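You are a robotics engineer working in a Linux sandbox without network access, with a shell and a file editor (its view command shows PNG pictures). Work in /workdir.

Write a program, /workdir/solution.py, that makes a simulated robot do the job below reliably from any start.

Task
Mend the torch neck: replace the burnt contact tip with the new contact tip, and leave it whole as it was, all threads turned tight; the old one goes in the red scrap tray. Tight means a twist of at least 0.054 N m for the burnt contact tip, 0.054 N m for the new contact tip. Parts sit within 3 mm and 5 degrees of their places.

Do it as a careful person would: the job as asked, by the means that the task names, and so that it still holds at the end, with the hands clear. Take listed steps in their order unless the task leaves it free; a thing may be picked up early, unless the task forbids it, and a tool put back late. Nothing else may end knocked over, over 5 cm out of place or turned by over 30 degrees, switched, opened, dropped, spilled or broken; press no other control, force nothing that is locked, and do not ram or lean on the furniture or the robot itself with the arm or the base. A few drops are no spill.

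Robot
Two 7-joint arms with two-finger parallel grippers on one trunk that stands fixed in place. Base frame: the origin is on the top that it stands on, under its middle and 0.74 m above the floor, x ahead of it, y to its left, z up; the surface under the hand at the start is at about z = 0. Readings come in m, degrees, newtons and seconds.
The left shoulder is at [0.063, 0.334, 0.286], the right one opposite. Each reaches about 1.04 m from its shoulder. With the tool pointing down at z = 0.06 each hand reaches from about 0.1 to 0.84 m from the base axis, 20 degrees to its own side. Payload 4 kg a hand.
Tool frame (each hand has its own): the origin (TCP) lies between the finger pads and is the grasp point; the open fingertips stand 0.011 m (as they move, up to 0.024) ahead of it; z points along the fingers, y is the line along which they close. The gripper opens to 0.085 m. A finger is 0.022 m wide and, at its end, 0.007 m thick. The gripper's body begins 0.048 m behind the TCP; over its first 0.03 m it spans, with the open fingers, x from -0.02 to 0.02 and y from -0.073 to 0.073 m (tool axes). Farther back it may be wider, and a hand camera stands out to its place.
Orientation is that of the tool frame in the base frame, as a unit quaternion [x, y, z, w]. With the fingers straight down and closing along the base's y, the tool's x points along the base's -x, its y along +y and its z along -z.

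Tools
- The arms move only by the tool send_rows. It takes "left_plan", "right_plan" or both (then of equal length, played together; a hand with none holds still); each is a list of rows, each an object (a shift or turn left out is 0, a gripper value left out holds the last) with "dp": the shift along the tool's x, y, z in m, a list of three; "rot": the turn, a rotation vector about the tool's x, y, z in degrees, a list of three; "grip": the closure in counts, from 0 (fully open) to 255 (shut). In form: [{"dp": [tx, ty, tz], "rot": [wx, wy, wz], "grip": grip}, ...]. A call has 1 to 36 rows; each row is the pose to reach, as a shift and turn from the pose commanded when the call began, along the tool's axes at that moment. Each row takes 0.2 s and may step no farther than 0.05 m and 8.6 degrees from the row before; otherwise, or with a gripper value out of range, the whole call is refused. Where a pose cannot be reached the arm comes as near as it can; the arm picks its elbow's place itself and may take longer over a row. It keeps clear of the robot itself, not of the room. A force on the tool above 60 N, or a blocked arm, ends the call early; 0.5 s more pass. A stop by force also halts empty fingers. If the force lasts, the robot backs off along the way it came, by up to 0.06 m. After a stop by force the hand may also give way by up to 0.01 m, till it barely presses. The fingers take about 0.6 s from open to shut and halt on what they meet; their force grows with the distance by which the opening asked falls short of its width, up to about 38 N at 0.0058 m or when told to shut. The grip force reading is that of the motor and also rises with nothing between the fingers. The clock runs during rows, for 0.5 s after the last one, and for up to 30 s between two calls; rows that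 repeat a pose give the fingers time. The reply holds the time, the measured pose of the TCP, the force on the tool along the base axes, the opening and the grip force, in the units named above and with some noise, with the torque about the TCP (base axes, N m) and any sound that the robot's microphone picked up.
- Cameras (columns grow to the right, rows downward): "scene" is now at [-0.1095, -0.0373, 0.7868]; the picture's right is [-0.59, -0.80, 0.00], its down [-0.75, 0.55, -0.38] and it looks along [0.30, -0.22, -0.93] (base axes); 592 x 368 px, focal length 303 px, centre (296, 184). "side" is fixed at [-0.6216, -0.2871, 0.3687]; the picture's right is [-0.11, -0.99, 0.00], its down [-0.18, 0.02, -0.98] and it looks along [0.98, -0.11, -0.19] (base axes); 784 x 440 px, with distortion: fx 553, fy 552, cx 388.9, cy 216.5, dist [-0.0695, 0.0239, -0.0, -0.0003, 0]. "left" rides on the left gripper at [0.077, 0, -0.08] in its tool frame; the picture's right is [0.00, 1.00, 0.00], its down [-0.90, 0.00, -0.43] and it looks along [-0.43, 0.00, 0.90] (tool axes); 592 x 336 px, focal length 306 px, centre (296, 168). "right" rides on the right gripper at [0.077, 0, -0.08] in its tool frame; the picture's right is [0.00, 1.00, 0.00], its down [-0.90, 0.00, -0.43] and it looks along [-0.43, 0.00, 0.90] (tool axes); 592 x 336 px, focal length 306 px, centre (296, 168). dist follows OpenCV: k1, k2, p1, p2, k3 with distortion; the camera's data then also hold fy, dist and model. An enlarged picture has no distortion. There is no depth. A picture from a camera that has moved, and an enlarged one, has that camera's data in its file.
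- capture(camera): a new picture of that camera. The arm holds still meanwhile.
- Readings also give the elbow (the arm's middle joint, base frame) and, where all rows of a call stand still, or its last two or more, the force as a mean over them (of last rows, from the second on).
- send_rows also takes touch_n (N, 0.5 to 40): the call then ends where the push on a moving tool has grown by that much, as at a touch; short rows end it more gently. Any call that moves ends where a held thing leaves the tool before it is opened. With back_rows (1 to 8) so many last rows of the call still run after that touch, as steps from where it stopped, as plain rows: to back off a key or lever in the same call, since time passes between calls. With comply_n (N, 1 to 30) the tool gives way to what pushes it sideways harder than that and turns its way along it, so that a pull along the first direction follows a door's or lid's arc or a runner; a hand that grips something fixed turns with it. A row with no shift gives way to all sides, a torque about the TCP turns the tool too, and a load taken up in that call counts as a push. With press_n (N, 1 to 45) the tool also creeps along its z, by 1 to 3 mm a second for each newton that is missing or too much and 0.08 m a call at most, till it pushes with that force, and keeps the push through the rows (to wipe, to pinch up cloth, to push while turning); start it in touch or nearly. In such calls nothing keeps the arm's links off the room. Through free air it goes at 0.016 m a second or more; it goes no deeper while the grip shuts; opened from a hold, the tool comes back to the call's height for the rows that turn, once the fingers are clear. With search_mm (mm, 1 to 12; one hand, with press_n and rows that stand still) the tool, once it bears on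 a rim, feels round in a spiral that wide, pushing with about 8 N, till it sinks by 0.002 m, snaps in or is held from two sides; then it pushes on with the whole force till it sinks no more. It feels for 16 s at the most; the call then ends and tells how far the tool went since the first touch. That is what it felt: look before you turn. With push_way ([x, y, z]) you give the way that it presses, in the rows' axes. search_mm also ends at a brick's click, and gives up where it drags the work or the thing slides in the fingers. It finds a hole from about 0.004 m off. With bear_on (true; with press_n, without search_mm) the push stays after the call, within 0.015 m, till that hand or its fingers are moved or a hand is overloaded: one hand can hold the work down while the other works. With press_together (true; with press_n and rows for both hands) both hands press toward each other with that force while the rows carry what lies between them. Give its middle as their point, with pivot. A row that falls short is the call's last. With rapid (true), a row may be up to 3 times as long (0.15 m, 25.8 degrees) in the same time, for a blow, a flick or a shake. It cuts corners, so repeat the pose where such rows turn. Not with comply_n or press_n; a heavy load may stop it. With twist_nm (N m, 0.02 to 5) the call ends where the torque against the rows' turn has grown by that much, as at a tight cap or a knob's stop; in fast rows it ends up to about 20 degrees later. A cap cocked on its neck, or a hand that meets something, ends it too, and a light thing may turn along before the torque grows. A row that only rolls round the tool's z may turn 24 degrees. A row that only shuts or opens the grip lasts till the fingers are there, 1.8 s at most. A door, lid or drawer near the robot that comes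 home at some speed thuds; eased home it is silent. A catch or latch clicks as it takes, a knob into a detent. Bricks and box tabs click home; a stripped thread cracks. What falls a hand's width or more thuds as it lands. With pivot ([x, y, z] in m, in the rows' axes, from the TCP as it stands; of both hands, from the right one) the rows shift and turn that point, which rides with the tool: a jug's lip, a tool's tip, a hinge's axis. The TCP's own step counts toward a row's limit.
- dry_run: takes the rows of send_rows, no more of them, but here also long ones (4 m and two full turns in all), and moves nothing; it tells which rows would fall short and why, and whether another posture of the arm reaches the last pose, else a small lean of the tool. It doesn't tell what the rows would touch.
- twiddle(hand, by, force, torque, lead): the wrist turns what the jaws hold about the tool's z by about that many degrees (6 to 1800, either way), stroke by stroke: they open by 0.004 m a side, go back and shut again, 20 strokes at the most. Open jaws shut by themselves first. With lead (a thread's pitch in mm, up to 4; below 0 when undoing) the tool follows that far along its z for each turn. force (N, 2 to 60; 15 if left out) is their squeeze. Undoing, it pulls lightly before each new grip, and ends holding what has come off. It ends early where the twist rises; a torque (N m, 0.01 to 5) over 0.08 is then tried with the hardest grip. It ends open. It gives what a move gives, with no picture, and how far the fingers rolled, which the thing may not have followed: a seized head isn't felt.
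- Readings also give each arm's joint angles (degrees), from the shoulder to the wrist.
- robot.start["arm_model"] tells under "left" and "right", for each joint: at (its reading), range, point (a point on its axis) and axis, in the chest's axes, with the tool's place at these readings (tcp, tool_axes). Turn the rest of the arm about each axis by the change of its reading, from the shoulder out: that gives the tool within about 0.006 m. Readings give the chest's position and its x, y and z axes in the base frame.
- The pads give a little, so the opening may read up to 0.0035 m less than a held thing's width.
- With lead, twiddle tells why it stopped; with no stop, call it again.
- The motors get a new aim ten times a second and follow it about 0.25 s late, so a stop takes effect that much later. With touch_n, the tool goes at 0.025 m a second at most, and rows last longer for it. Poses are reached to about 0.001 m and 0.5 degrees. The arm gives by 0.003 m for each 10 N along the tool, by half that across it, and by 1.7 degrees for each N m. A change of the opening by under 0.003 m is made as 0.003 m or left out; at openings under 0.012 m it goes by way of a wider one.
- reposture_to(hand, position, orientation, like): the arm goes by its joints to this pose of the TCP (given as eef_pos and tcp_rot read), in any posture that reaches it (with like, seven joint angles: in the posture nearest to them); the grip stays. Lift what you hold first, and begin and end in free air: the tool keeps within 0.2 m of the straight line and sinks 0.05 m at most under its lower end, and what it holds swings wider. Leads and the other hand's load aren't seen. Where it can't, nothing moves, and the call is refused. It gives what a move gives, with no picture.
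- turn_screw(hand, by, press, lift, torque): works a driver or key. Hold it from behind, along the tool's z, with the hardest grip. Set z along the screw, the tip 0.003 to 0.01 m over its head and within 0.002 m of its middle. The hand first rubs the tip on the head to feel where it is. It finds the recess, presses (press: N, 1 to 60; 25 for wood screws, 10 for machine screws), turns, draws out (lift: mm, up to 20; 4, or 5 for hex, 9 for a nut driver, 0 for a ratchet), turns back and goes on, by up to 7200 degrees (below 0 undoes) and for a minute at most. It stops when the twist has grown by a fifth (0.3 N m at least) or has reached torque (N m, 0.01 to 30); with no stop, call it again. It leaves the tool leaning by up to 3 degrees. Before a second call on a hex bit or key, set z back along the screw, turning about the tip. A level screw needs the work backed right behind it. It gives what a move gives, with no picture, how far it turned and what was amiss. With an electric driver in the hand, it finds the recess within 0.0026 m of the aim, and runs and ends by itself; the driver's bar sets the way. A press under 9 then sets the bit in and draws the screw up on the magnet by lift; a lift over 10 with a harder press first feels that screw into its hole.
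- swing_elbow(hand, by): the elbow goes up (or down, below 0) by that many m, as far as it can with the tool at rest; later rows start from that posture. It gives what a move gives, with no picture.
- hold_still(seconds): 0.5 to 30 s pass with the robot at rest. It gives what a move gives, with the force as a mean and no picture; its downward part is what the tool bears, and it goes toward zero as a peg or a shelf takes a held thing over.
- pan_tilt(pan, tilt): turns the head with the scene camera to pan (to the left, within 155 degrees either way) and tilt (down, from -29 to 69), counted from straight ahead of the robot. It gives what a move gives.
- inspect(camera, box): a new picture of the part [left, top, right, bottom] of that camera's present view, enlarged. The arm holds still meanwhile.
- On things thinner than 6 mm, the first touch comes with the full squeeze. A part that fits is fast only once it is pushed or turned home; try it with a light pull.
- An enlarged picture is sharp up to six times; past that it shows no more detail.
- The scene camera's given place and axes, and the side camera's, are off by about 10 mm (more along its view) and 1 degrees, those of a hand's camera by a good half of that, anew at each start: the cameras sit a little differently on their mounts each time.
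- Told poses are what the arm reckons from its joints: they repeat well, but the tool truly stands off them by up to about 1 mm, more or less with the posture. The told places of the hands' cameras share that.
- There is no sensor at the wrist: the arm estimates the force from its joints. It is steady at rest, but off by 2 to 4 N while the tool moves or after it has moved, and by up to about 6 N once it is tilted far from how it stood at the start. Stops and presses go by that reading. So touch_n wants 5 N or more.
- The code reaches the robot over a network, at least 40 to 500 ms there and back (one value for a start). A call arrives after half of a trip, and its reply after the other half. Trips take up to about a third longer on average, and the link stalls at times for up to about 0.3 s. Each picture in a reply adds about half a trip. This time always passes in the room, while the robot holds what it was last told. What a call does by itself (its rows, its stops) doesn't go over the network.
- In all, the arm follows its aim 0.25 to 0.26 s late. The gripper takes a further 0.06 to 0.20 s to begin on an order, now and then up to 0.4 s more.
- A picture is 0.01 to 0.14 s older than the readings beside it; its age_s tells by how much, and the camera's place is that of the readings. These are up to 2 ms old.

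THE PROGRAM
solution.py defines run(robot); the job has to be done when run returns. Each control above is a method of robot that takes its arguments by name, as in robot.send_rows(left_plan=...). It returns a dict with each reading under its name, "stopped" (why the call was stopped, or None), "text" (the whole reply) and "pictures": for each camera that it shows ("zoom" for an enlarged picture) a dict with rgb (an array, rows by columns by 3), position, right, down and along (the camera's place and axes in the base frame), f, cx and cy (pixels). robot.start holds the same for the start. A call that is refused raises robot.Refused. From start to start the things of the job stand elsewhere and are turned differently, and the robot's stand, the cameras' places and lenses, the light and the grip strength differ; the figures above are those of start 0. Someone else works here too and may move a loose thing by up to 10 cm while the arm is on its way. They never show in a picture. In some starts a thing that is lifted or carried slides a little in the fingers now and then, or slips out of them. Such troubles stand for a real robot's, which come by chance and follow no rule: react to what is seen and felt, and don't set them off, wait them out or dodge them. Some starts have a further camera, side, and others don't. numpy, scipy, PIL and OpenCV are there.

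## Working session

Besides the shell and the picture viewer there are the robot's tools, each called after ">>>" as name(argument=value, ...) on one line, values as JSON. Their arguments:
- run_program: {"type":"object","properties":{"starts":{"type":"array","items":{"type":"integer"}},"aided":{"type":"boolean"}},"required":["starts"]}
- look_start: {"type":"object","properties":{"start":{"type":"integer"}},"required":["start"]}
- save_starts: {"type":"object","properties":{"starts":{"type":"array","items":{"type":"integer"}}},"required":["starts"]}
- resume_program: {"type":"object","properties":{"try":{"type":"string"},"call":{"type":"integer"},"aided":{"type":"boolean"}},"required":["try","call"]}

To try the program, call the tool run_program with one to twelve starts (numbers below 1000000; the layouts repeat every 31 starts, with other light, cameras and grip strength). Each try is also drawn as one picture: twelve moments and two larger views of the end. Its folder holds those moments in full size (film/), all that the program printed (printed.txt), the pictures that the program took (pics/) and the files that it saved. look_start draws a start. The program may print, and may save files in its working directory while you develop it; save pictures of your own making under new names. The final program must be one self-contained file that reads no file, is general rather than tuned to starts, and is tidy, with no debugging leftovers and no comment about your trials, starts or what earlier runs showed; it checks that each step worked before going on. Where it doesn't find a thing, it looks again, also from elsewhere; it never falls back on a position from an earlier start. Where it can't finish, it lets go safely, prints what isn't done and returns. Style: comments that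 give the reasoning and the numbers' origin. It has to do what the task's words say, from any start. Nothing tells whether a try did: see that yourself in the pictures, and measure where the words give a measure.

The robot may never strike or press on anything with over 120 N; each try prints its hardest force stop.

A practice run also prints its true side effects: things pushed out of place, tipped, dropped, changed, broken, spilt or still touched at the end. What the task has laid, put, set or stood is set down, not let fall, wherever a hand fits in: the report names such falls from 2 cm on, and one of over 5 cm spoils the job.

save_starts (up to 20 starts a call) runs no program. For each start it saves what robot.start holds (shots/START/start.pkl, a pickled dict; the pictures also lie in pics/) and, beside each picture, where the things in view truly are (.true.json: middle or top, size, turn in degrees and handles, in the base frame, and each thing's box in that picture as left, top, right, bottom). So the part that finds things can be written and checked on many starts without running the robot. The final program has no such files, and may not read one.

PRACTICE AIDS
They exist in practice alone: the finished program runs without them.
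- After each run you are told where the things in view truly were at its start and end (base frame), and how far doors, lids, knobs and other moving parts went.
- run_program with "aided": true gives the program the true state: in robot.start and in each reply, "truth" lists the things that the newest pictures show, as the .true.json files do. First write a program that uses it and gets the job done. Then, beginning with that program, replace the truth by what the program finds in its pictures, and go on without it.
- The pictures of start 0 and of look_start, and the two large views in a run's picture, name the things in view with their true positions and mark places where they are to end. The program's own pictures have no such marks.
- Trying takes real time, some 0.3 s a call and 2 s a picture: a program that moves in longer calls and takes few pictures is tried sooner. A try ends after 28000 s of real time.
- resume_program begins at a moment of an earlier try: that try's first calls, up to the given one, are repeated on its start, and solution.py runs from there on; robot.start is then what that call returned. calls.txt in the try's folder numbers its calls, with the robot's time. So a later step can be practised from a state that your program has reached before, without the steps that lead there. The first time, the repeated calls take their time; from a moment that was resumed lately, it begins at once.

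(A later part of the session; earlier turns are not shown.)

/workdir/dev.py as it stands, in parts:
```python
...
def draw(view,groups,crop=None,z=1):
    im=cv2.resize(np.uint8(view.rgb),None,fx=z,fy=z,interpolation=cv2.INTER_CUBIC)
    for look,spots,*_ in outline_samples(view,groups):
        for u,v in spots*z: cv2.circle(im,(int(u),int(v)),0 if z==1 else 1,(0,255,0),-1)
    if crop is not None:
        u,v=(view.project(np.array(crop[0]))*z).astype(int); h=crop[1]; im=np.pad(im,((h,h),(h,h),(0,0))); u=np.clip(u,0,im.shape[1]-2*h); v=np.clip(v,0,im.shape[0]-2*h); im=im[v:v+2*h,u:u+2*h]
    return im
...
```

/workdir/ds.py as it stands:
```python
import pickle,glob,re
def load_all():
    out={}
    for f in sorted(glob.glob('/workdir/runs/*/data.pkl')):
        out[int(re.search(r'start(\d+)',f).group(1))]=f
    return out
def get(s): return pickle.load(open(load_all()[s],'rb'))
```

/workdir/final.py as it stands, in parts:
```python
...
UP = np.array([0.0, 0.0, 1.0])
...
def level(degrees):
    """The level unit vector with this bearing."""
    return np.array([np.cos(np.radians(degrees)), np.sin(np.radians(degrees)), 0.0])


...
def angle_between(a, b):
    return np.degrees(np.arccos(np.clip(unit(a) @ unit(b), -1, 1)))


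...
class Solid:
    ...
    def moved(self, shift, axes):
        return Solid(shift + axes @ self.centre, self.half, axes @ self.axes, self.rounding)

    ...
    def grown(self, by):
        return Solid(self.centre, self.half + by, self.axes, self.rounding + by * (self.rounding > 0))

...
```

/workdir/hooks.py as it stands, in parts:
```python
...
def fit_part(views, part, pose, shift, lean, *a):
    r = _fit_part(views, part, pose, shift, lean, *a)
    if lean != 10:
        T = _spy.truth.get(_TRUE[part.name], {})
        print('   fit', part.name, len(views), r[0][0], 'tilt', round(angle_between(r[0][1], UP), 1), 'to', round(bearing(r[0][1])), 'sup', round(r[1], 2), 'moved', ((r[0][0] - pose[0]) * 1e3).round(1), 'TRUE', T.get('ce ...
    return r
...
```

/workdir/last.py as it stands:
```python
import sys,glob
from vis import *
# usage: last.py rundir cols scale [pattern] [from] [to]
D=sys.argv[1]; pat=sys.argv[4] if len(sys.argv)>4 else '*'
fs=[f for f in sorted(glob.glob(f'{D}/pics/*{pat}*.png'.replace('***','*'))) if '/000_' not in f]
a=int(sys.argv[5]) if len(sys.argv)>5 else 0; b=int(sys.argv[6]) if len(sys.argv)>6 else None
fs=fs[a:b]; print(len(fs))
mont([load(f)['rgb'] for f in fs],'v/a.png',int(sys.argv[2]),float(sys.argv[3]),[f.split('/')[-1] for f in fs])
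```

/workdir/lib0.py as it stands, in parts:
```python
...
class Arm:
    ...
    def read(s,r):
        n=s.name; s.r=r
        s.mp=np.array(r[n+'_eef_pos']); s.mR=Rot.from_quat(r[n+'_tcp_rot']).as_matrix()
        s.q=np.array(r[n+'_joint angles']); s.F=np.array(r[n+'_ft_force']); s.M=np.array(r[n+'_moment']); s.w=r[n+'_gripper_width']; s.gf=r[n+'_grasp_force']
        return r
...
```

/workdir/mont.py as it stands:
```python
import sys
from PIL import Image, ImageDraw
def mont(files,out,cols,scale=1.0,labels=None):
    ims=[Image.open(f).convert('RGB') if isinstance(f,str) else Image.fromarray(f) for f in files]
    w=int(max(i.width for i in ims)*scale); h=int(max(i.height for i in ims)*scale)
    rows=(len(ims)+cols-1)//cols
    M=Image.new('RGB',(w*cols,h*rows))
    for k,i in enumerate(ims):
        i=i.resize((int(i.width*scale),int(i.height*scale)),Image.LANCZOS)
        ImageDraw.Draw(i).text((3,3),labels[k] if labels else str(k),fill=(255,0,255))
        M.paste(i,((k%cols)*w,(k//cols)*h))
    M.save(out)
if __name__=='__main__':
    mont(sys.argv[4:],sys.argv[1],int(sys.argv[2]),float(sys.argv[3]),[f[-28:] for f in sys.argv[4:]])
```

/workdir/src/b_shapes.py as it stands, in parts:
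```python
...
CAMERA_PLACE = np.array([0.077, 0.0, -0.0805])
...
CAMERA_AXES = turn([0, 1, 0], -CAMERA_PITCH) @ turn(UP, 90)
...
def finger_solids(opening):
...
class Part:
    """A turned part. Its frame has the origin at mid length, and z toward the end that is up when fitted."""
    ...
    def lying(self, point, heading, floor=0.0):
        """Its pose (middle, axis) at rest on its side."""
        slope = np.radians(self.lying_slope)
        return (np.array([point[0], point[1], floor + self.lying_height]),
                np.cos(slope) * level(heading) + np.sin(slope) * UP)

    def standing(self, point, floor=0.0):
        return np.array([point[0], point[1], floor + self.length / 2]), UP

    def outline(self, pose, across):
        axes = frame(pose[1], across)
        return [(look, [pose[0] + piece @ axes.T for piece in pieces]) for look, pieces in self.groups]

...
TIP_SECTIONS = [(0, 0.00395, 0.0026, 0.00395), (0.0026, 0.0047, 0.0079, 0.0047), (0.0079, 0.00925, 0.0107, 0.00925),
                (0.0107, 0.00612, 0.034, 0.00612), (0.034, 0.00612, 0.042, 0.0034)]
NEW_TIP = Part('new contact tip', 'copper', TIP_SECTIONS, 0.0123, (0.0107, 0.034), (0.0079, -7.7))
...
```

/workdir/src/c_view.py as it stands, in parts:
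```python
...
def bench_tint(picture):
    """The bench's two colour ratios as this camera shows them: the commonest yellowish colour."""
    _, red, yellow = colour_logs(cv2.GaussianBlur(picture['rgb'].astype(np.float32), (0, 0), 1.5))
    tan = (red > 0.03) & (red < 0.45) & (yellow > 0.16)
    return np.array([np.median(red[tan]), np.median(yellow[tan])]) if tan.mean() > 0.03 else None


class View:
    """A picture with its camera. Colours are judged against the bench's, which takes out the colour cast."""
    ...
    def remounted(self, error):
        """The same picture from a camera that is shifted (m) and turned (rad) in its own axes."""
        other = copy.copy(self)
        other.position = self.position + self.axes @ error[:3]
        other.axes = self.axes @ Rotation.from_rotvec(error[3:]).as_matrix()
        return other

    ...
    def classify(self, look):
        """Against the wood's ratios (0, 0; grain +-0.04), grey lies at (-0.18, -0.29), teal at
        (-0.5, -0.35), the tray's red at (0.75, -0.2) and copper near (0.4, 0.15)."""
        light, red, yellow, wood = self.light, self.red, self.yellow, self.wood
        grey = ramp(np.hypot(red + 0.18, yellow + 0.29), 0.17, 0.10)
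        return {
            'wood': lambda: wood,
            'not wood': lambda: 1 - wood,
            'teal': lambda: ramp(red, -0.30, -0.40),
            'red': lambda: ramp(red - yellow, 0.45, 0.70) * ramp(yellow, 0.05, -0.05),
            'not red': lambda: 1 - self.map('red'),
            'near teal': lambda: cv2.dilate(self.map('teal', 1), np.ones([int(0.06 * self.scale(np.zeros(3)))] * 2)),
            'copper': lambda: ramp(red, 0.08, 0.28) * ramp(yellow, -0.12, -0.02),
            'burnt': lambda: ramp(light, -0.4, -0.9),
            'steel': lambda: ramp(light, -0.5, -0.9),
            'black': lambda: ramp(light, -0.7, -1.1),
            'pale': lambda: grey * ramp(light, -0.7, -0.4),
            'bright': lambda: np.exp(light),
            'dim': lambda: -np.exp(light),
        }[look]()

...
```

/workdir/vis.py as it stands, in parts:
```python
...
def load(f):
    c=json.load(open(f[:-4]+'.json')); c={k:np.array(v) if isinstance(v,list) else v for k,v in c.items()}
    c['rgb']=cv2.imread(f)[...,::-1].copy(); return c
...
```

View /workdir/v/a.png

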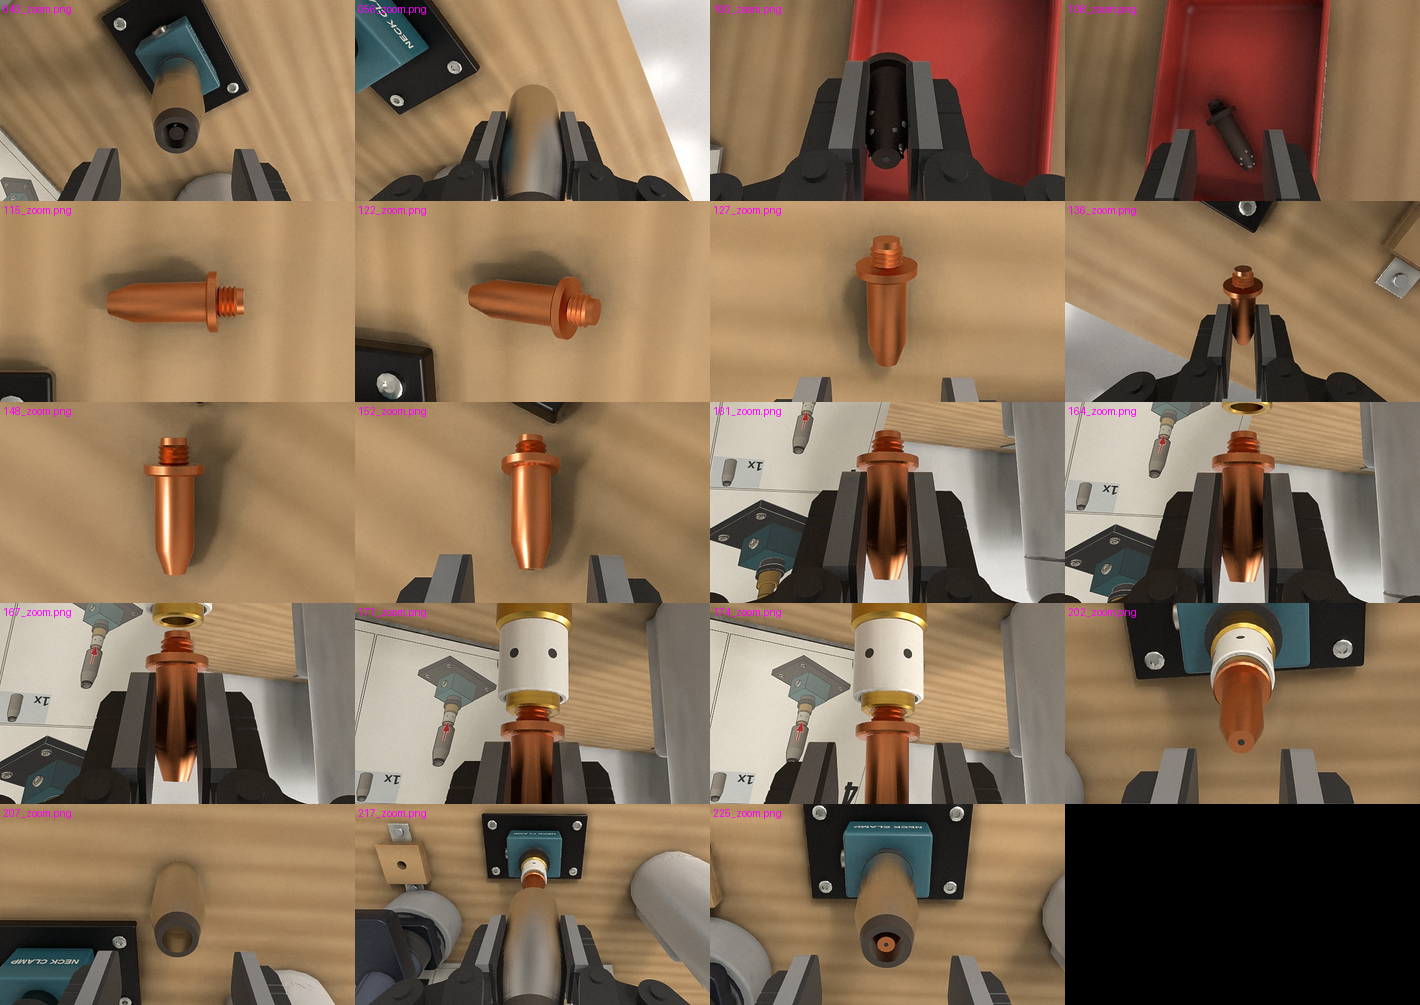

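```bash
cd /workdir && grep -v "^{" runs/012_start10/printed.txt | cut -c1-60,150-260 | tail -18; grep -n "\[165\]" runs/021_start66/printed.txt | cut -c150-400; sed -n '139,146p' runs/021_start66/calls.txt; sed -n '70,75p' runs/021_start66/calls.txt
cat > solution.py <<'EOF'
import numpy as np
from scipy.spatial.transform import Rotation
np.set_printoptions(precision=4, suppress=True, linewidth=200)
def run(robot):
    r = robot.hold_still(seconds=0.5)
    p0 = np.array(r['left_eef_pos']); R = Rotation.from_quat(r['left_tcp_rot'])
    def show(tag, r):
        ex = [l for l in r['text'].split('\n') if not l.startswith(('left', 'right', 'chest', 'head', 'time_s'))]
        T = [(t['centre'], t['tilt']) for t in robot.capture(camera='left').get('truth', []) if t['name']=='new contact tip']
        print(tag, round(r['time_s'],1), (np.array(r['left_eef_pos'])-p0)*1e3, r['left_ft_force'], r['left_gripper_width'], T, *ex)
    def to(p, n=1, **k):
        nonlocal r
        d = R.inv().apply(p0+np.array(p)*1e-3-np.array(r['left_eef_pos']))
        r = robot.send_rows(left_plan=[{'dp': list(d*(i+1)/n)} for i in range(n)], **k)
    for off in ([0,0],[2,0],[-3,-1],[0,-3.5],[1,2.5]):
        to([*off,3],2); to([*off,-10],7,touch_n=6); show(f'feel {off}', r)
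        r = robot.send_rows(left_plan=[{}]*2, press_n=8, search_mm=4, push_way=list(R.inv().apply([0,0,-1]))); show('   search', r)
        d = np.array(r['left_eef_pos'])-p0; to([d[0]*1e3,d[1]*1e3,1],3)
EOF
```

```text
tw t 348.9 p [ 0.1594 -0.1041  0.1388] z [-0.002  0.    -1.  -9  50 -60] fingers rolled: 90.0 strokes: 2
     burnt contact tip [0.16, -0.105, 0.12] -40.0 0
tw t 364.8 p [ 0.1597 -0.1041  0.1379] z [-0.002 -0.006 -1.  -7  49 -61] fingers rolled: 90.0 strokes: 2
     burnt contact tip [0.16, -0.105, 0.12] -130.0 0
tw t 387.3 p [ 0.1602 -0.1043  0.1369] z [ 0.001  0.002 -1. -15  51 -92] fingers rolled: 55.0 strokes: 3 stopped: the twist at the wrist rose to the torque asked for
     burnt contact tip [0.16, -0.105, 0.119] 146.0 0
tq 0.08 t 407.3 p [ 0.1599 -0.1046  0.1371] z [ 0.001 -0.002 38  102  -25   53 -130] fingers rolled: 1.0 strokes: 3 stopped: the twist at the wrist rose to the torque aske
     burnt contact tip [0.16, -0.105, 0.119] 139.0 0
tq 0.1 t 419.1 p [ 0.16   -0.1044  0.1372] z [-0.    -0.003 38  102  -25   53 -131] fingers rolled: 2.0 strokes: 2 stopped: the twist at the wrist rose to the torque asked
     burnt contact tip [0.16, -0.105, 0.119] 139.0 0
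tq 0.15 t 429.6 p [ 0.1598 -0.1042  0.137 ] z [ 0.002 -0.   4 101  -2  49 -65] fingers rolled: 90.0 strokes: 2
     burnt contact tip [0.16, -0.105, 0.119] 139.0 0
tq 0.2 t 447.1 p [ 0.16   -0.1043  0.1367] z [ 0.002  0.002 101  -4  49 -64] fingers rolled: 90.0 strokes: 2
     burnt contact tip [0.16, -0.105, 0.119] 139.0 0
tq 0.3 t 462.6 p [ 0.1606 -0.1042  0.1364] z [-0.004 -0.004  -10  50 -59] fingers rolled: 90.0 strokes: 2
     burnt contact tip [0.16, -0.105, 0.119] 139.0 0
tq 0.5 t 477.9 p [ 0.1601 -0.104   0.1361] z [ 0.004 -0.002 102  -8  49 -61] fingers rolled: 90.0 strokes: 2
     burnt contact tip [0.16, -0.105, 0.119] 139.0 0
 [0.7, 0.5, 1.3] q [ 83  34  -2  93   1  53 -81] fingers rolled: 21.0 strokes: 2 stopped: the twist at the wrist rose to the torque asked for
139 307.6 s inspect
140 310.1 s send_rows
141 311.3 s hold_still
142 312.5 s hold_still
143 312.8 s inspect
144 314.0 s send_rows
145 315.2 s hold_still
146 315.5 s inspect
70 211.1 s twiddle
71 212.0 s send_rows
72 213.8 s send_rows
73 214.6 s dry_run
74 218.3 s send_rows
75 219.5 s hold_still
```

>>> resume_program(try="021_start66", call=139, aided=true)

```text
start 66: the program ran to its end; ended at 399 s after 31 calls; force stops 0; side effects: tn tip is still touched; picture: runs/022_start66/film.png
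truly, at the start (base frame, m): new contact tip middle [0.189, -0.073, 0.008], turned -179.0 degrees; torch nozzle middle [0.11, -0.155, 0.103], turned 90.0 degrees; scrap top [0.047, 0.183, 0.004], turned 89.0 degrees
truly, at the end (base frame, m): gas diffuser middle [0.11, -0.155, 0.091], turned 90.0 degrees; new contact tip middle [0.111, -0.154, 0.141], turned 41.0 degrees; torch nozzle middle [0.18, -0.245, 0.039], turned 90.0 degrees; burnt contact tip middle [0.045, 0.162, 0.012], turned -179.0 degrees; scrap top [0.047, 0.182, 0.004], turned 89.0 degrees; leaflet middle [-0.176, -0.068, 0.133], turned 90.0 degrees; red scrap tray middle [0.047, 0.182, 0.013], turned 89.0 degrees; star knob middle [0.04, -0.535, 0.016], turned 90.0 degrees; clamp bar middle [0.04, -0.61, 0.007], turned 88.0 degrees
feel [0, 0] 312.3 [-0.9 -0.3 -7.1] [1.2, -0.7, 4.3] 0.0122 [([0.11, -0.155, 0.124], 0)] stopped in row 7 (left hand): the force on the tool changed by as much as was asked; the commanded pose now lies on the row's line, as far along as the tool got
   search 330.0 [-2.1  0.1 -9.1] [-6.2, -9.7, 8.4] 0.0122 [([0.11, -0.155, 0.124], 0)] the left tool went since the first touch: [-0.0012, 0.0004, -0.0019]
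feel [2, 0] 334.9 [ 1.7 -0.4 -5.1] [2.3, 1.0, 2.8] 0.0122 [([0.113, -0.156, 0.127], 8)] stopped in row 7 (left hand): the force on the tool changed by as much as was asked; the commanded pose now lies on the row's line, as far along as the tool got
   search 344.2 [-0.5  0.8 -9.3] [1.7, 0.8, 2.7] 0.0122 [([0.11, -0.155, 0.124], 0)] the left tool went since the first touch: [-0.0026, 0.001, -0.004] stopped in row 2 (left hand): it sank and bears again, or is held from two sides; the commanded pose is now the measured one
feel [-3, -1] 349.3 [-3.  -1.4 -6. ] [2.6, 0.3, 3.0] 0.0122 [([0.108, -0.157, 0.127], 1)] stopped in row 7 (left hand): the force on the tool changed by as much as was asked; the commanded pose now lies on the row's line, as far along as the tool got
   search 367.0 [ -1.   -6.  -10.2] [1.2, 4.3, 9.4] 0.0125 [([0.109, -0.162, 0.127], 8)] the left tool went since the first touch: [0.0019, -0.0045, -0.0043]
feel [0, -3.5] 372.1 [ -0.4  -3.4 -10. ] [1.3, 0.7, 3.8] 0.0125 [([0.11, -0.159, 0.127], 7)]
   search 383.7 [  4.8 -10.7 -16.8] [2.2, 0.2, 4.7] 0.0122 [([0.115, -0.167, 0.123], 8)] the left tool went since the first touch: [0.0052, -0.0073, -0.0063] stopped in row 2 (left hand): it sank and bears again, or is held from two sides; the commanded pose is now the measured one
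feel [1, 2.5] 388.7 [  0.3   1.8 -10.5] [1.4, 0.3, 2.5] 0.0122 [([0.11, -0.154, 0.129], 8)]
   search 396.9 [  1.2   0.9 -16.5] [2.1, 1.7, 3.0] 0.0122 [([0.11, -0.155, 0.124], 0)] the left tool went since the first touch: [0.0003, -0.0008, -0.0031] stopped in row 2 (left hand): it sank and bears again, or is held from two sides; the commanded pose is now the measured one
```

```bash
cd /workdir && cat > solution.py <<'EOF'
import numpy as np
from scipy.spatial.transform import Rotation
np.set_printoptions(precision=4, suppress=True, linewidth=200)
def run(robot):
    r = robot.hold_still(seconds=0.5)
    R = Rotation.from_quat(r['left_tcp_rot'])
    def to(p, n=8, rot=(0,0,0), grip=None):
        nonlocal r
        Rn = Rotation.from_quat(r['left_tcp_rot'])
        d = Rn.inv().apply(np.array(p)-np.array(r['left_eef_pos']))
        r = robot.send_rows(left_plan=[{'dp': list(d*(i+1)/n), 'rot': list(np.array(rot)*(i+1)/n)} for i in range(n)])
    def look(name):
        c = robot.capture(camera='left'); p = c['pictures']['left']
        T = [t for t in c.get('truth', []) if t['name']==name]
        print(T)
        if T:
            l,t,rr,b = T[0]['box'] if 'box' in T[0] else T[0]['boxes']['left']
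            u,v=(l+rr)/2,(t+b)/2
            robot.inspect(camera='left', box=[int(max(0,u-140)),int(max(0,v-80)),int(min(592,u+140)),int(min(336,v+80))])
            return T[0]['centre']
    to([0.19,-0.17,0.23],5); to([0.20,-0.17,0.16],3,(0,12,0))
    r = robot.send_rows(left_plan=[{'grip':0}]); print(r['text'][-200:])
    r = robot.hold_still(seconds=3)
    to([0.19,-0.17,0.2],3,(0,-12,0))
    c = look('torch nozzle')
    if c:
        to([c[0],c[1],0.16],5); look('torch nozzle')
        to([c[0],c[1],0.16],8,(0,0,60)); look('torch nozzle')
        to([c[0],c[1],0.16],8,(0,0,60)); look('torch nozzle')
    robot.capture(camera='scene')
EOF
python3 -c "
import json,glob
f=sorted(glob.glob('runs/021_start66/pics/*true*'))[:1]; print(f); print(open(f[0]).read()[:600] if f else '')"; grep -n "box" lib0.py t*.py ds.py | head -5
```

```text
[]

lib0.py:53:    def zoom(s,box): return s.robot.inspect(camera=s.name,box=[int(b) for b in box])
lib0.py:97:    return robot.inspect(camera=cam,box=[int(u-h),int(v-h),int(u+h),int(v+h)])
t.py:28:    ps=[(box(-d[0],d[0],-d[1],d[1],0,d[2]),-1)]
t.py:32:OCC=[box(-.029,.029,-.023,.023,.01,.05),np.vstack([ring(.016,.05),ring(.016,.12),ring(.012,.142)])]
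t3.py:11:    return [('black',P([box(-d[0],d[0],-d[1],d[1],0,d[2])])),
```

>>> resume_program(try="021_start66", call=42, aided=true)

```text
start 66: the program crashed; ended at 74 s after 7 calls; force stops 0; side effects: tn nozzle on the floor; picture: runs/023_start66/film.png
truly, at the start (base frame, m): new contact tip middle [0.189, -0.073, 0.008], turned -179.0 degrees; torch nozzle middle [0.11, -0.155, 0.103], turned 90.0 degrees; scrap top [0.047, 0.183, 0.004], turned 89.0 degrees
truly, at the end (base frame, m): gas diffuser middle [0.11, -0.155, 0.091], turned 90.0 degrees; new contact tip middle [0.189, -0.073, 0.008], turned -179.0 degrees; torch nozzle middle [0.538, -0.314, -0.725], turned -147.0 degrees; burnt contact tip middle [0.11, -0.155, 0.119], turned 90.0 degrees; scrap top [0.047, 0.183, 0.004], turned 89.0 degrees; star knob middle [0.04, -0.535, 0.016], turned 90.0 degrees; clamp bar middle [0.04, -0.61, 0.007], turned 88.0 degrees; leaflet middle [-0.176, -0.068, 0.133], turned 90.0 degrees; red scrap tray middle [0.047, 0.183, 0.013], turned 89.0 degrees
t joints allow a turn about the tool's z of: [350.0, -60.0]
chest position: [0.0, -0.0, 0.286]
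chest axes: [[1.0, 0.0, 0.0], [0.0, 1.0, 0.0], [0.0, 0.0, 1.0]]
head pan, tilt: [-32.6, 67.9]
heard: thud
[{'name': 'torch nozzle', 'centre': [0.538, -0.314, -0.725], 'size': [0.03, 0.03, 0.078], 'yaw': -147.0, 'tilt': 90, 'foot_top_z': [-0.746, -0.704]}]
Traceback (most recent call last):
  File "solution.py", line 25, in run
    c = look('torch nozzle')
  File "solution.py", line 17, in look
    l,t,rr,b = T[0]['box'] if 'box' in T[0] else T[0]['boxes']['left']
                                                 ~~~~^^^^^^^^^
KeyError: 'boxes'
```

```bash
cd /workdir && python3 - <<'EOF'
s=open('solution.py').read()
s=s.replace("""            l,t,rr,b = T[0]['box'] if 'box' in T[0] else T[0]['boxes']['left']
            u,v=(l+rr)/2,(t+b)/2
""","""            d=np.array(T[0]['centre'])-p['position']; z=d@p['along']; u=p['cx']+p['f']*(d@p['right'])/z; v=p['cy']+p['f']*(d@p['down'])/z
            u=np.clip(u,140,452); v=np.clip(v,80,256)
""")
s=s.replace("to([0.19,-0.17,0.23],5); to([0.20,-0.17,0.16],3,(0,12,0))","to([0.19,-0.15,0.23],5); to([0.19,-0.15,0.10],4); to([0.19,-0.15,0.05],4,(0,32,0))")
s=s.replace("to([0.19,-0.17,0.2],3,(0,-12,0))","to([0.19,-0.15,0.18],5,(0,-32,0))").replace("(0,0,60)","(0,0,-60)").replace("; print(r['text'][-200:])","")
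open('solution.py','w').write(s)
EOF
```

```text
(no output)
```

>>> resume_program(try="021_start66", call=42, aided=true)

```text
start 66: the program crashed; ended at 77 s after 10 calls; force stops 0; side effects: tn nozzle on the floor; picture: runs/024_start66/film.png
truly, at the start (base frame, m): new contact tip middle [0.189, -0.073, 0.008], turned -179.0 degrees; torch nozzle middle [0.11, -0.155, 0.103], turned 90.0 degrees; scrap top [0.047, 0.183, 0.004], turned 89.0 degrees
truly, at the end (base frame, m): gas diffuser middle [0.11, -0.155, 0.091], turned 90.0 degrees; new contact tip middle [0.189, -0.073, 0.008], turned -179.0 degrees; torch nozzle middle [-0.367, -0.14, -0.725], turned 9.0 degrees; burnt contact tip middle [0.11, -0.155, 0.119], turned 90.0 degrees; scrap top [0.047, 0.183, 0.004], turned 89.0 degrees; leaflet middle [-0.176, -0.068, 0.133], turned 90.0 degrees; star knob middle [0.04, -0.535, 0.016], turned 90.0 degrees; clamp bar middle [0.04, -0.61, 0.007], turned 88.0 degrees; red scrap tray middle [0.047, 0.183, 0.013], turned 89.0 degrees
[{'name': 'torch nozzle', 'centre': [-0.367, -0.14, -0.725], 'size': [0.03, 0.03, 0.078], 'yaw': 9.0, 'tilt': 90, 'foot_top_z': [-0.746, -0.704]}]
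Traceback (most recent call last):
  File "solution.py", line 27, in run
    to([c[0],c[1],0.16],5); look('torch nozzle')
    ~~^^^^^^^^^^^^^^^^^^^^
  File "solution.py", line 11, in to
    r = robot.send_rows(left_plan=[{'dp': list(d*(i+1)/n), 'rot': list(np.array(rot)*(i+1)/n)} for i in range(n)])
Refused: row 1 steps farther than a row can; nothing moved
```

```bash
cd /workdir && ls runs/024_start66/pics | grep png | tail -12; python3 last.py runs/024_start66 3 0.8 '*' -9
```

```text
063_left.png
064_zoom.png
2
```

View /workdir/v/a.png

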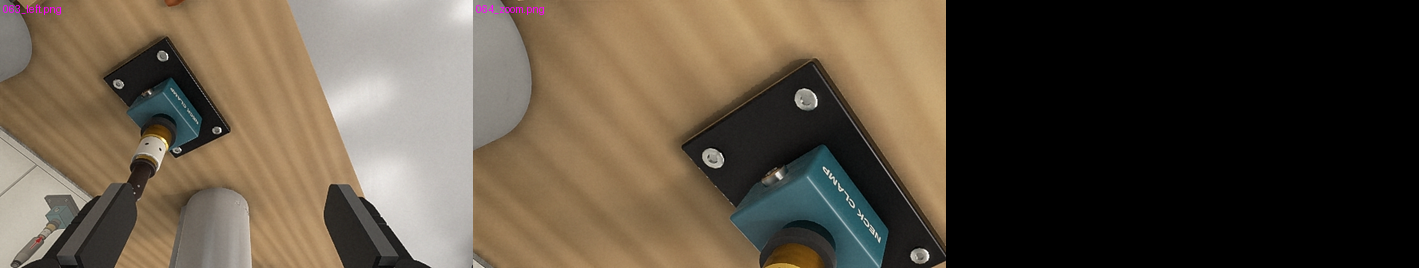

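```bash
cd /workdir && cat dev.py vis.py; grep "cal " runs/021_start66/printed.txt; cat runs/021_start66/pics/167_zoom.json; python3 - <<'EOF'
from vis import *
import cv2
ims=[load(f'runs/021_start66/pics/{n}_zoom.png')['rgb'] for n in (167,171)]
mont(ims,'v/a.png',1,2.0,['167','171'])
EOF
```

```text
import glob,sys,pickle,time
for _f in sorted(glob.glob('/workdir/src/*.py')): exec(compile(open(_f).read(),_f,'exec'))
from ds import *
from mont import mont
np.set_printoptions(precision=3,suppress=True,linewidth=200)
def draw(view,groups,crop=None,z=1):
    im=cv2.resize(np.uint8(view.rgb),None,fx=z,fy=z,interpolation=cv2.INTER_CUBIC)
    for look,spots,*_ in outline_samples(view,groups):
        for u,v in spots*z: cv2.circle(im,(int(u),int(v)),0 if z==1 else 1,(0,255,0),-1)
    if crop is not None:
        u,v=(view.project(np.array(crop[0]))*z).astype(int); h=crop[1]; im=np.pad(im,((h,h),(h,h),(0,0))); u=np.clip(u,0,im.shape[1]-2*h); v=np.clip(v,0,im.shape[0]-2*h); im=im[v:v+2*h,u:u+2*h]
    return im
def wire(im,view,solids,col=(0,255,0)):
    for s in solids:
        P=s.centre+box(-1,1,-1,1,-1,1)*s.half@s.axes.T; uv=view.project(P)
        if np.abs(uv).max()>1e4: continue
        for i in range(8):
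            for b in (1,2,4):
                if not i&b: cv2.line(im,tuple(np.int32((uv[i]-.5)*16)),tuple(np.int32((uv[i|b]-.5)*16)),col,1,cv2.LINE_AA,4)
    return im
import json,numpy as np,cv2
from mont import mont
def load(f):
    c=json.load(open(f[:-4]+'.json')); c={k:np.array(v) if isinstance(v,list) else v for k,v in c.items()}
    c['rgb']=cv2.imread(f)[...,::-1].copy(); return c
def proj(c,P):
    d=np.asarray(P,float)-c['position']; z=d@c['along']
    return np.stack([c['cx']+c['f']*(d@c['right'])/z,c['cy']+c['f']*(d@c['down'])/z],-1)
def ortho(c,o,ex,ey,xr,yr,res,step=0.01,gain=1.0):
    xs=np.arange(xr[0],xr[1],res); ys=np.arange(yr[0],yr[1],res)
    P=np.array(o)+xs[None,:,None]*np.array(ex)+ys[:,None,None]*np.array(ey)
    uv=(proj(c,P)-0.5).astype(np.float32); im=cv2.remap(c['rgb'],uv[...,0],uv[...,1],cv2.INTER_CUBIC)
    im=(255*(im/255.)**(1/gain)).astype(np.uint8)
    if step:
        ov=im.copy()
        for x in np.arange(np.ceil(xr[0]/step),xr[1]/step)*step:
            u=int(round((x-xr[0])/res)); cv2.line(ov,(u,0),(u,len(ys)),(0,255,0),1); cv2.putText(im,str(int(round(x*1000))),(u+1,len(ys)-3),0,0.3,(255,0,0))
        for y in np.arange(np.ceil(yr[0]/step),yr[1]/step)*step:
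            v=int(round((y-yr[0])/res)); cv2.line(ov,(0,v),(len(xs),v),(0,255,0),1); cv2.putText(im,str(int(round(y*1000))),(1,v-1),0,0.3,(255,0,0))
        m=(ov!=im).any(-1)&(ov==(0,255,0)).all(-1); im[m]=(0.7*im[m]+0.3*np.array([0,255,0])).astype(np.uint8)
    return im
   cal [2.0623 1.6753 7.3154] [0.1791 0.321  0.2143] [ 0.1094 -0.1551 89.3143] 0.8866396761133604
{"position": [0.2241, -0.0898, 0.1461], "right": [0.5012, -0.8653, -0.0082], "down": [-0.2572, -0.158, 0.9533], "along": [-0.8262, -0.4757, -0.3017], "f": 707.5, "cx": 309.9, "cy": 23.5, "age_s": 0.026}
```

View /workdir/v/a.png

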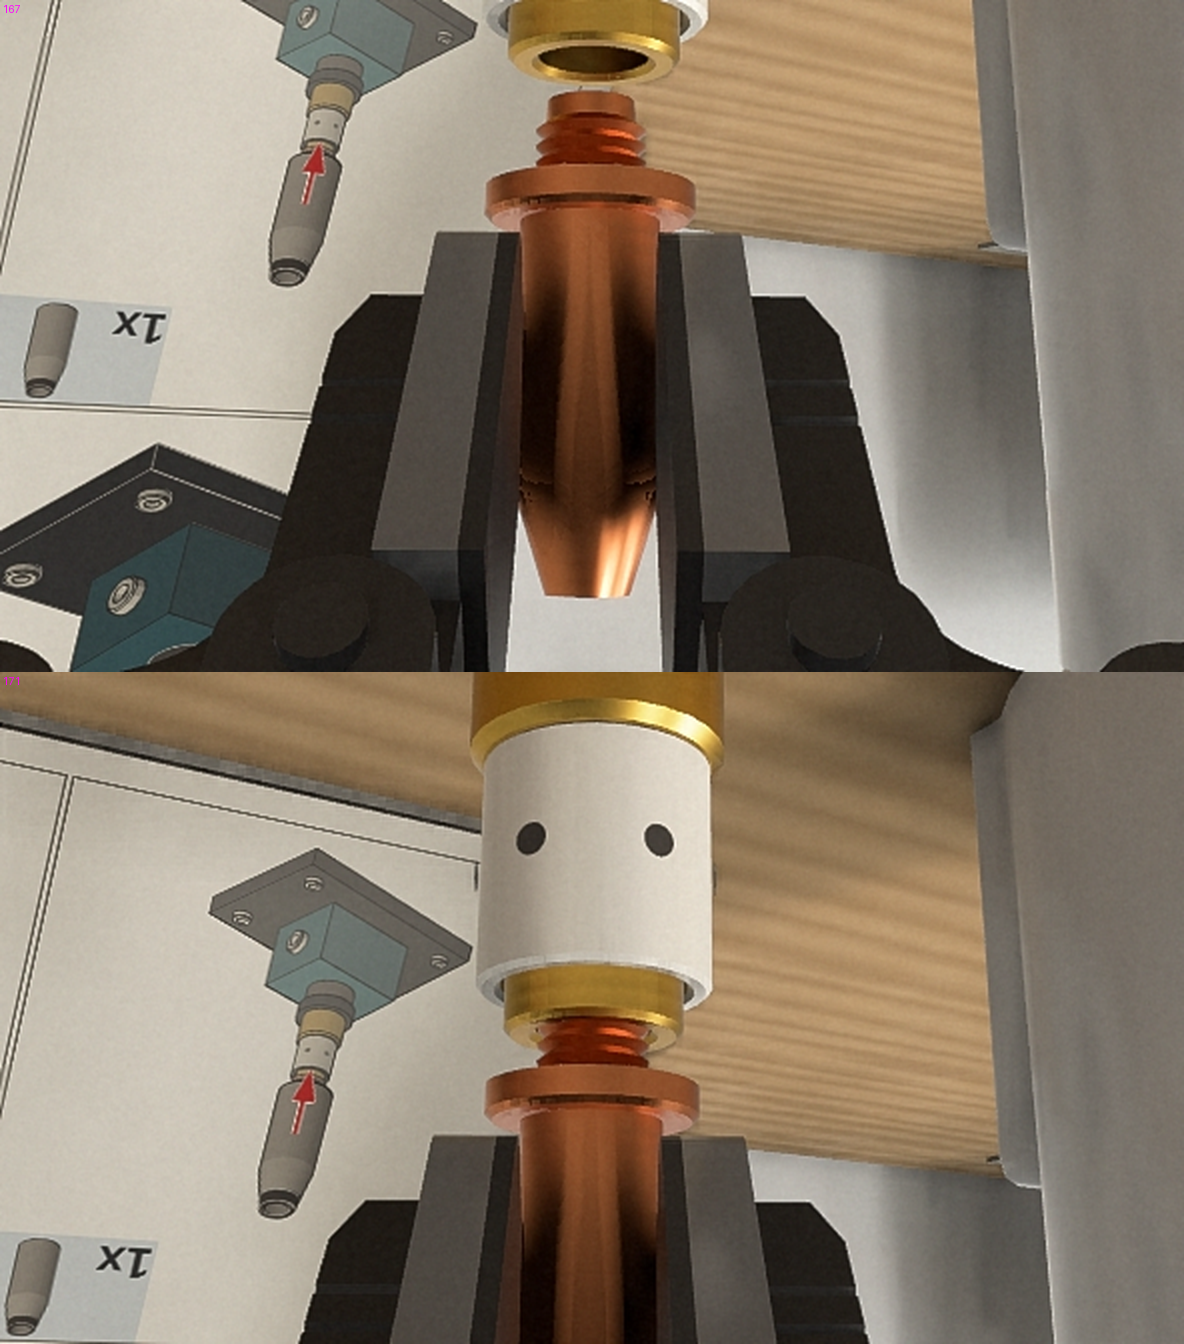

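```bash
cd /workdir && python3 - <<'EOF'
p='src/c_view.py'; s=open(p).read()
s=s.replace("""            'burnt': lambda""","""            'red over green': lambda: (self.rgb[..., 0] - self.rgb[..., 1]) / 100,
            'green over blue': lambda: (self.rgb[..., 1] - self.rgb[..., 2]) / 100,
            'burnt': lambda""")
open(p,'w').write(s)
EOF
cat > t13.py <<'EOF'
from dev import *
import vis
def hv(D,n,err,width,tint):
    c=vis.load(f'{D}/pics/{n}_zoom.png'); v=View(c,tint); tool=v.axes@CAMERA_AXES.T; tcp=v.position-tool@CAMERA_PLACE
    v.screens=[s.moved(tcp,tool).grown(.0005) for s in finger_solids(width)]
    return v.remounted(err)
D='runs/021_start66'; err=np.array([*np.array([2.0623,1.6753,7.3154])*1e-3,*np.radians([0.1791,0.321,0.2143])])
tint=bench_tint(vis.load(sorted(glob.glob(D+'/pics/*_left.png'))[1]))
RING=Part('ring','green over blue',[(0,.008,.0036,.008),(.0036,.008,.0043,.0073)],.016,(0,0),(0,0))
LIN=Part('lin','red over green',TIP_SECTIONS,.0123,(0.0107,0.034),(0.0079,-7.7))
ims=[]
for n,z,w in ((161,.149,.0122),(164,.136,.0122),(167,.131,.0122),(171,.124,.0122),(174,.124,.026),(202,.119,.019)):
    v=hv(D,n,err,w,tint); out=[]; G=[]
    for P in (NEW_TIP,LIN):
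        pose,sup=fit_part([v],P,(np.array([.1094,-.1551,z]),UP),.002,4); out.append(f'{(pose[0]-[.11,-.155,0])*1e3} t{angle_between(pose[1],UP):.1f} s{sup:.2f}')
    G+=P.outline(pose,level(0))
    if n in(167,171,174):
        pose,sup=fit_part([v],RING,RING.standing([.1094,-.1551],.1017),.002,.1,(.002,.001,.0006,.0004)); out.append(f'ring {(pose[0]-[.11,-.155,0])*1e3} s{sup:.2f}'); G=RING.outline(pose,level(0))+G
    print(n,*out,sep=' | '); ims.append(draw(v,G,z=2)[:,300:900])
for n,c,h in ((115,(.189,-.073),-179),(122,(.189,-.073),-179),(127,(.189,-.073),-179),(148,(.18,-.086),30),(152,(.18,-.086),30)):
    v=hv(D,n,err,.026,tint); out=[]
    for P in (NEW_TIP,LIN):
        pose,sup=fit_part([v],P,P.lying(c,h),.003,4); out.append(f'{(pose[0]-[*c,0])*1e3} t{angle_between(pose[1],UP):.1f} s{sup:.2f}')
    print(n,*out,sep=' | ')
mont(ims,'v/a.png',3,0.75)
EOF
python3 t13.py
```

```text
161 | [ -2.512  -2.293 149.097] t2.4 s0.84 | [ -1.675  -1.897 149.169] t2.9 s0.96
164 | [ -0.758  -0.937 136.064] t1.1 s0.86 | [ -0.21   -0.406 136.157] t1.5 s0.95
167 | [ -1.068  -1.447 131.792] t0.4 s0.93 | [ -0.499  -1.034 131.906] t0.5 s0.94 | ring [ -0.817  -1.573 104.827] s0.69
171 | [ -1.315  -1.703 124.724] t4.0 s0.58 | [ -1.171  -1.353 124.524] t0.9 s0.62 | ring [ -1.526  -1.722 104.421] s0.64
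174 | [ -5.008  -3.51  123.21 ] t0.9 s0.73 | [ -1.623  -1.537 124.135] t0.8 s0.81 | ring [ -1.417  -1.665 104.202] s0.60
202 | [ -1.187  -0.788 119.315] t0.2 s0.97 | [ -0.969  -0.822 119.66 ] t0.4 s0.96
115 | [-1.194 -1.28   6.818] t97.4 s0.88 | [-1.123 -1.306  7.535] t97.9 s0.90
122 | [-0.865 -1.722  7.943] t97.5 s1.00 | [-0.827 -1.709  8.087] t97.5 s0.98
127 | [-1.515 -1.267  7.679] t97.6 s1.00 | [-1.442 -1.294  7.94 ] t97.4 s1.00
148 | [-0.197 -0.945  7.229] t98.1 s0.89 | [-0.229 -0.955  7.495] t98.2 s0.87
152 | [-0.644 -1.391  8.174] t97.3 s0.95 | [-0.653 -1.415  8.122] t97.4 s0.96
```

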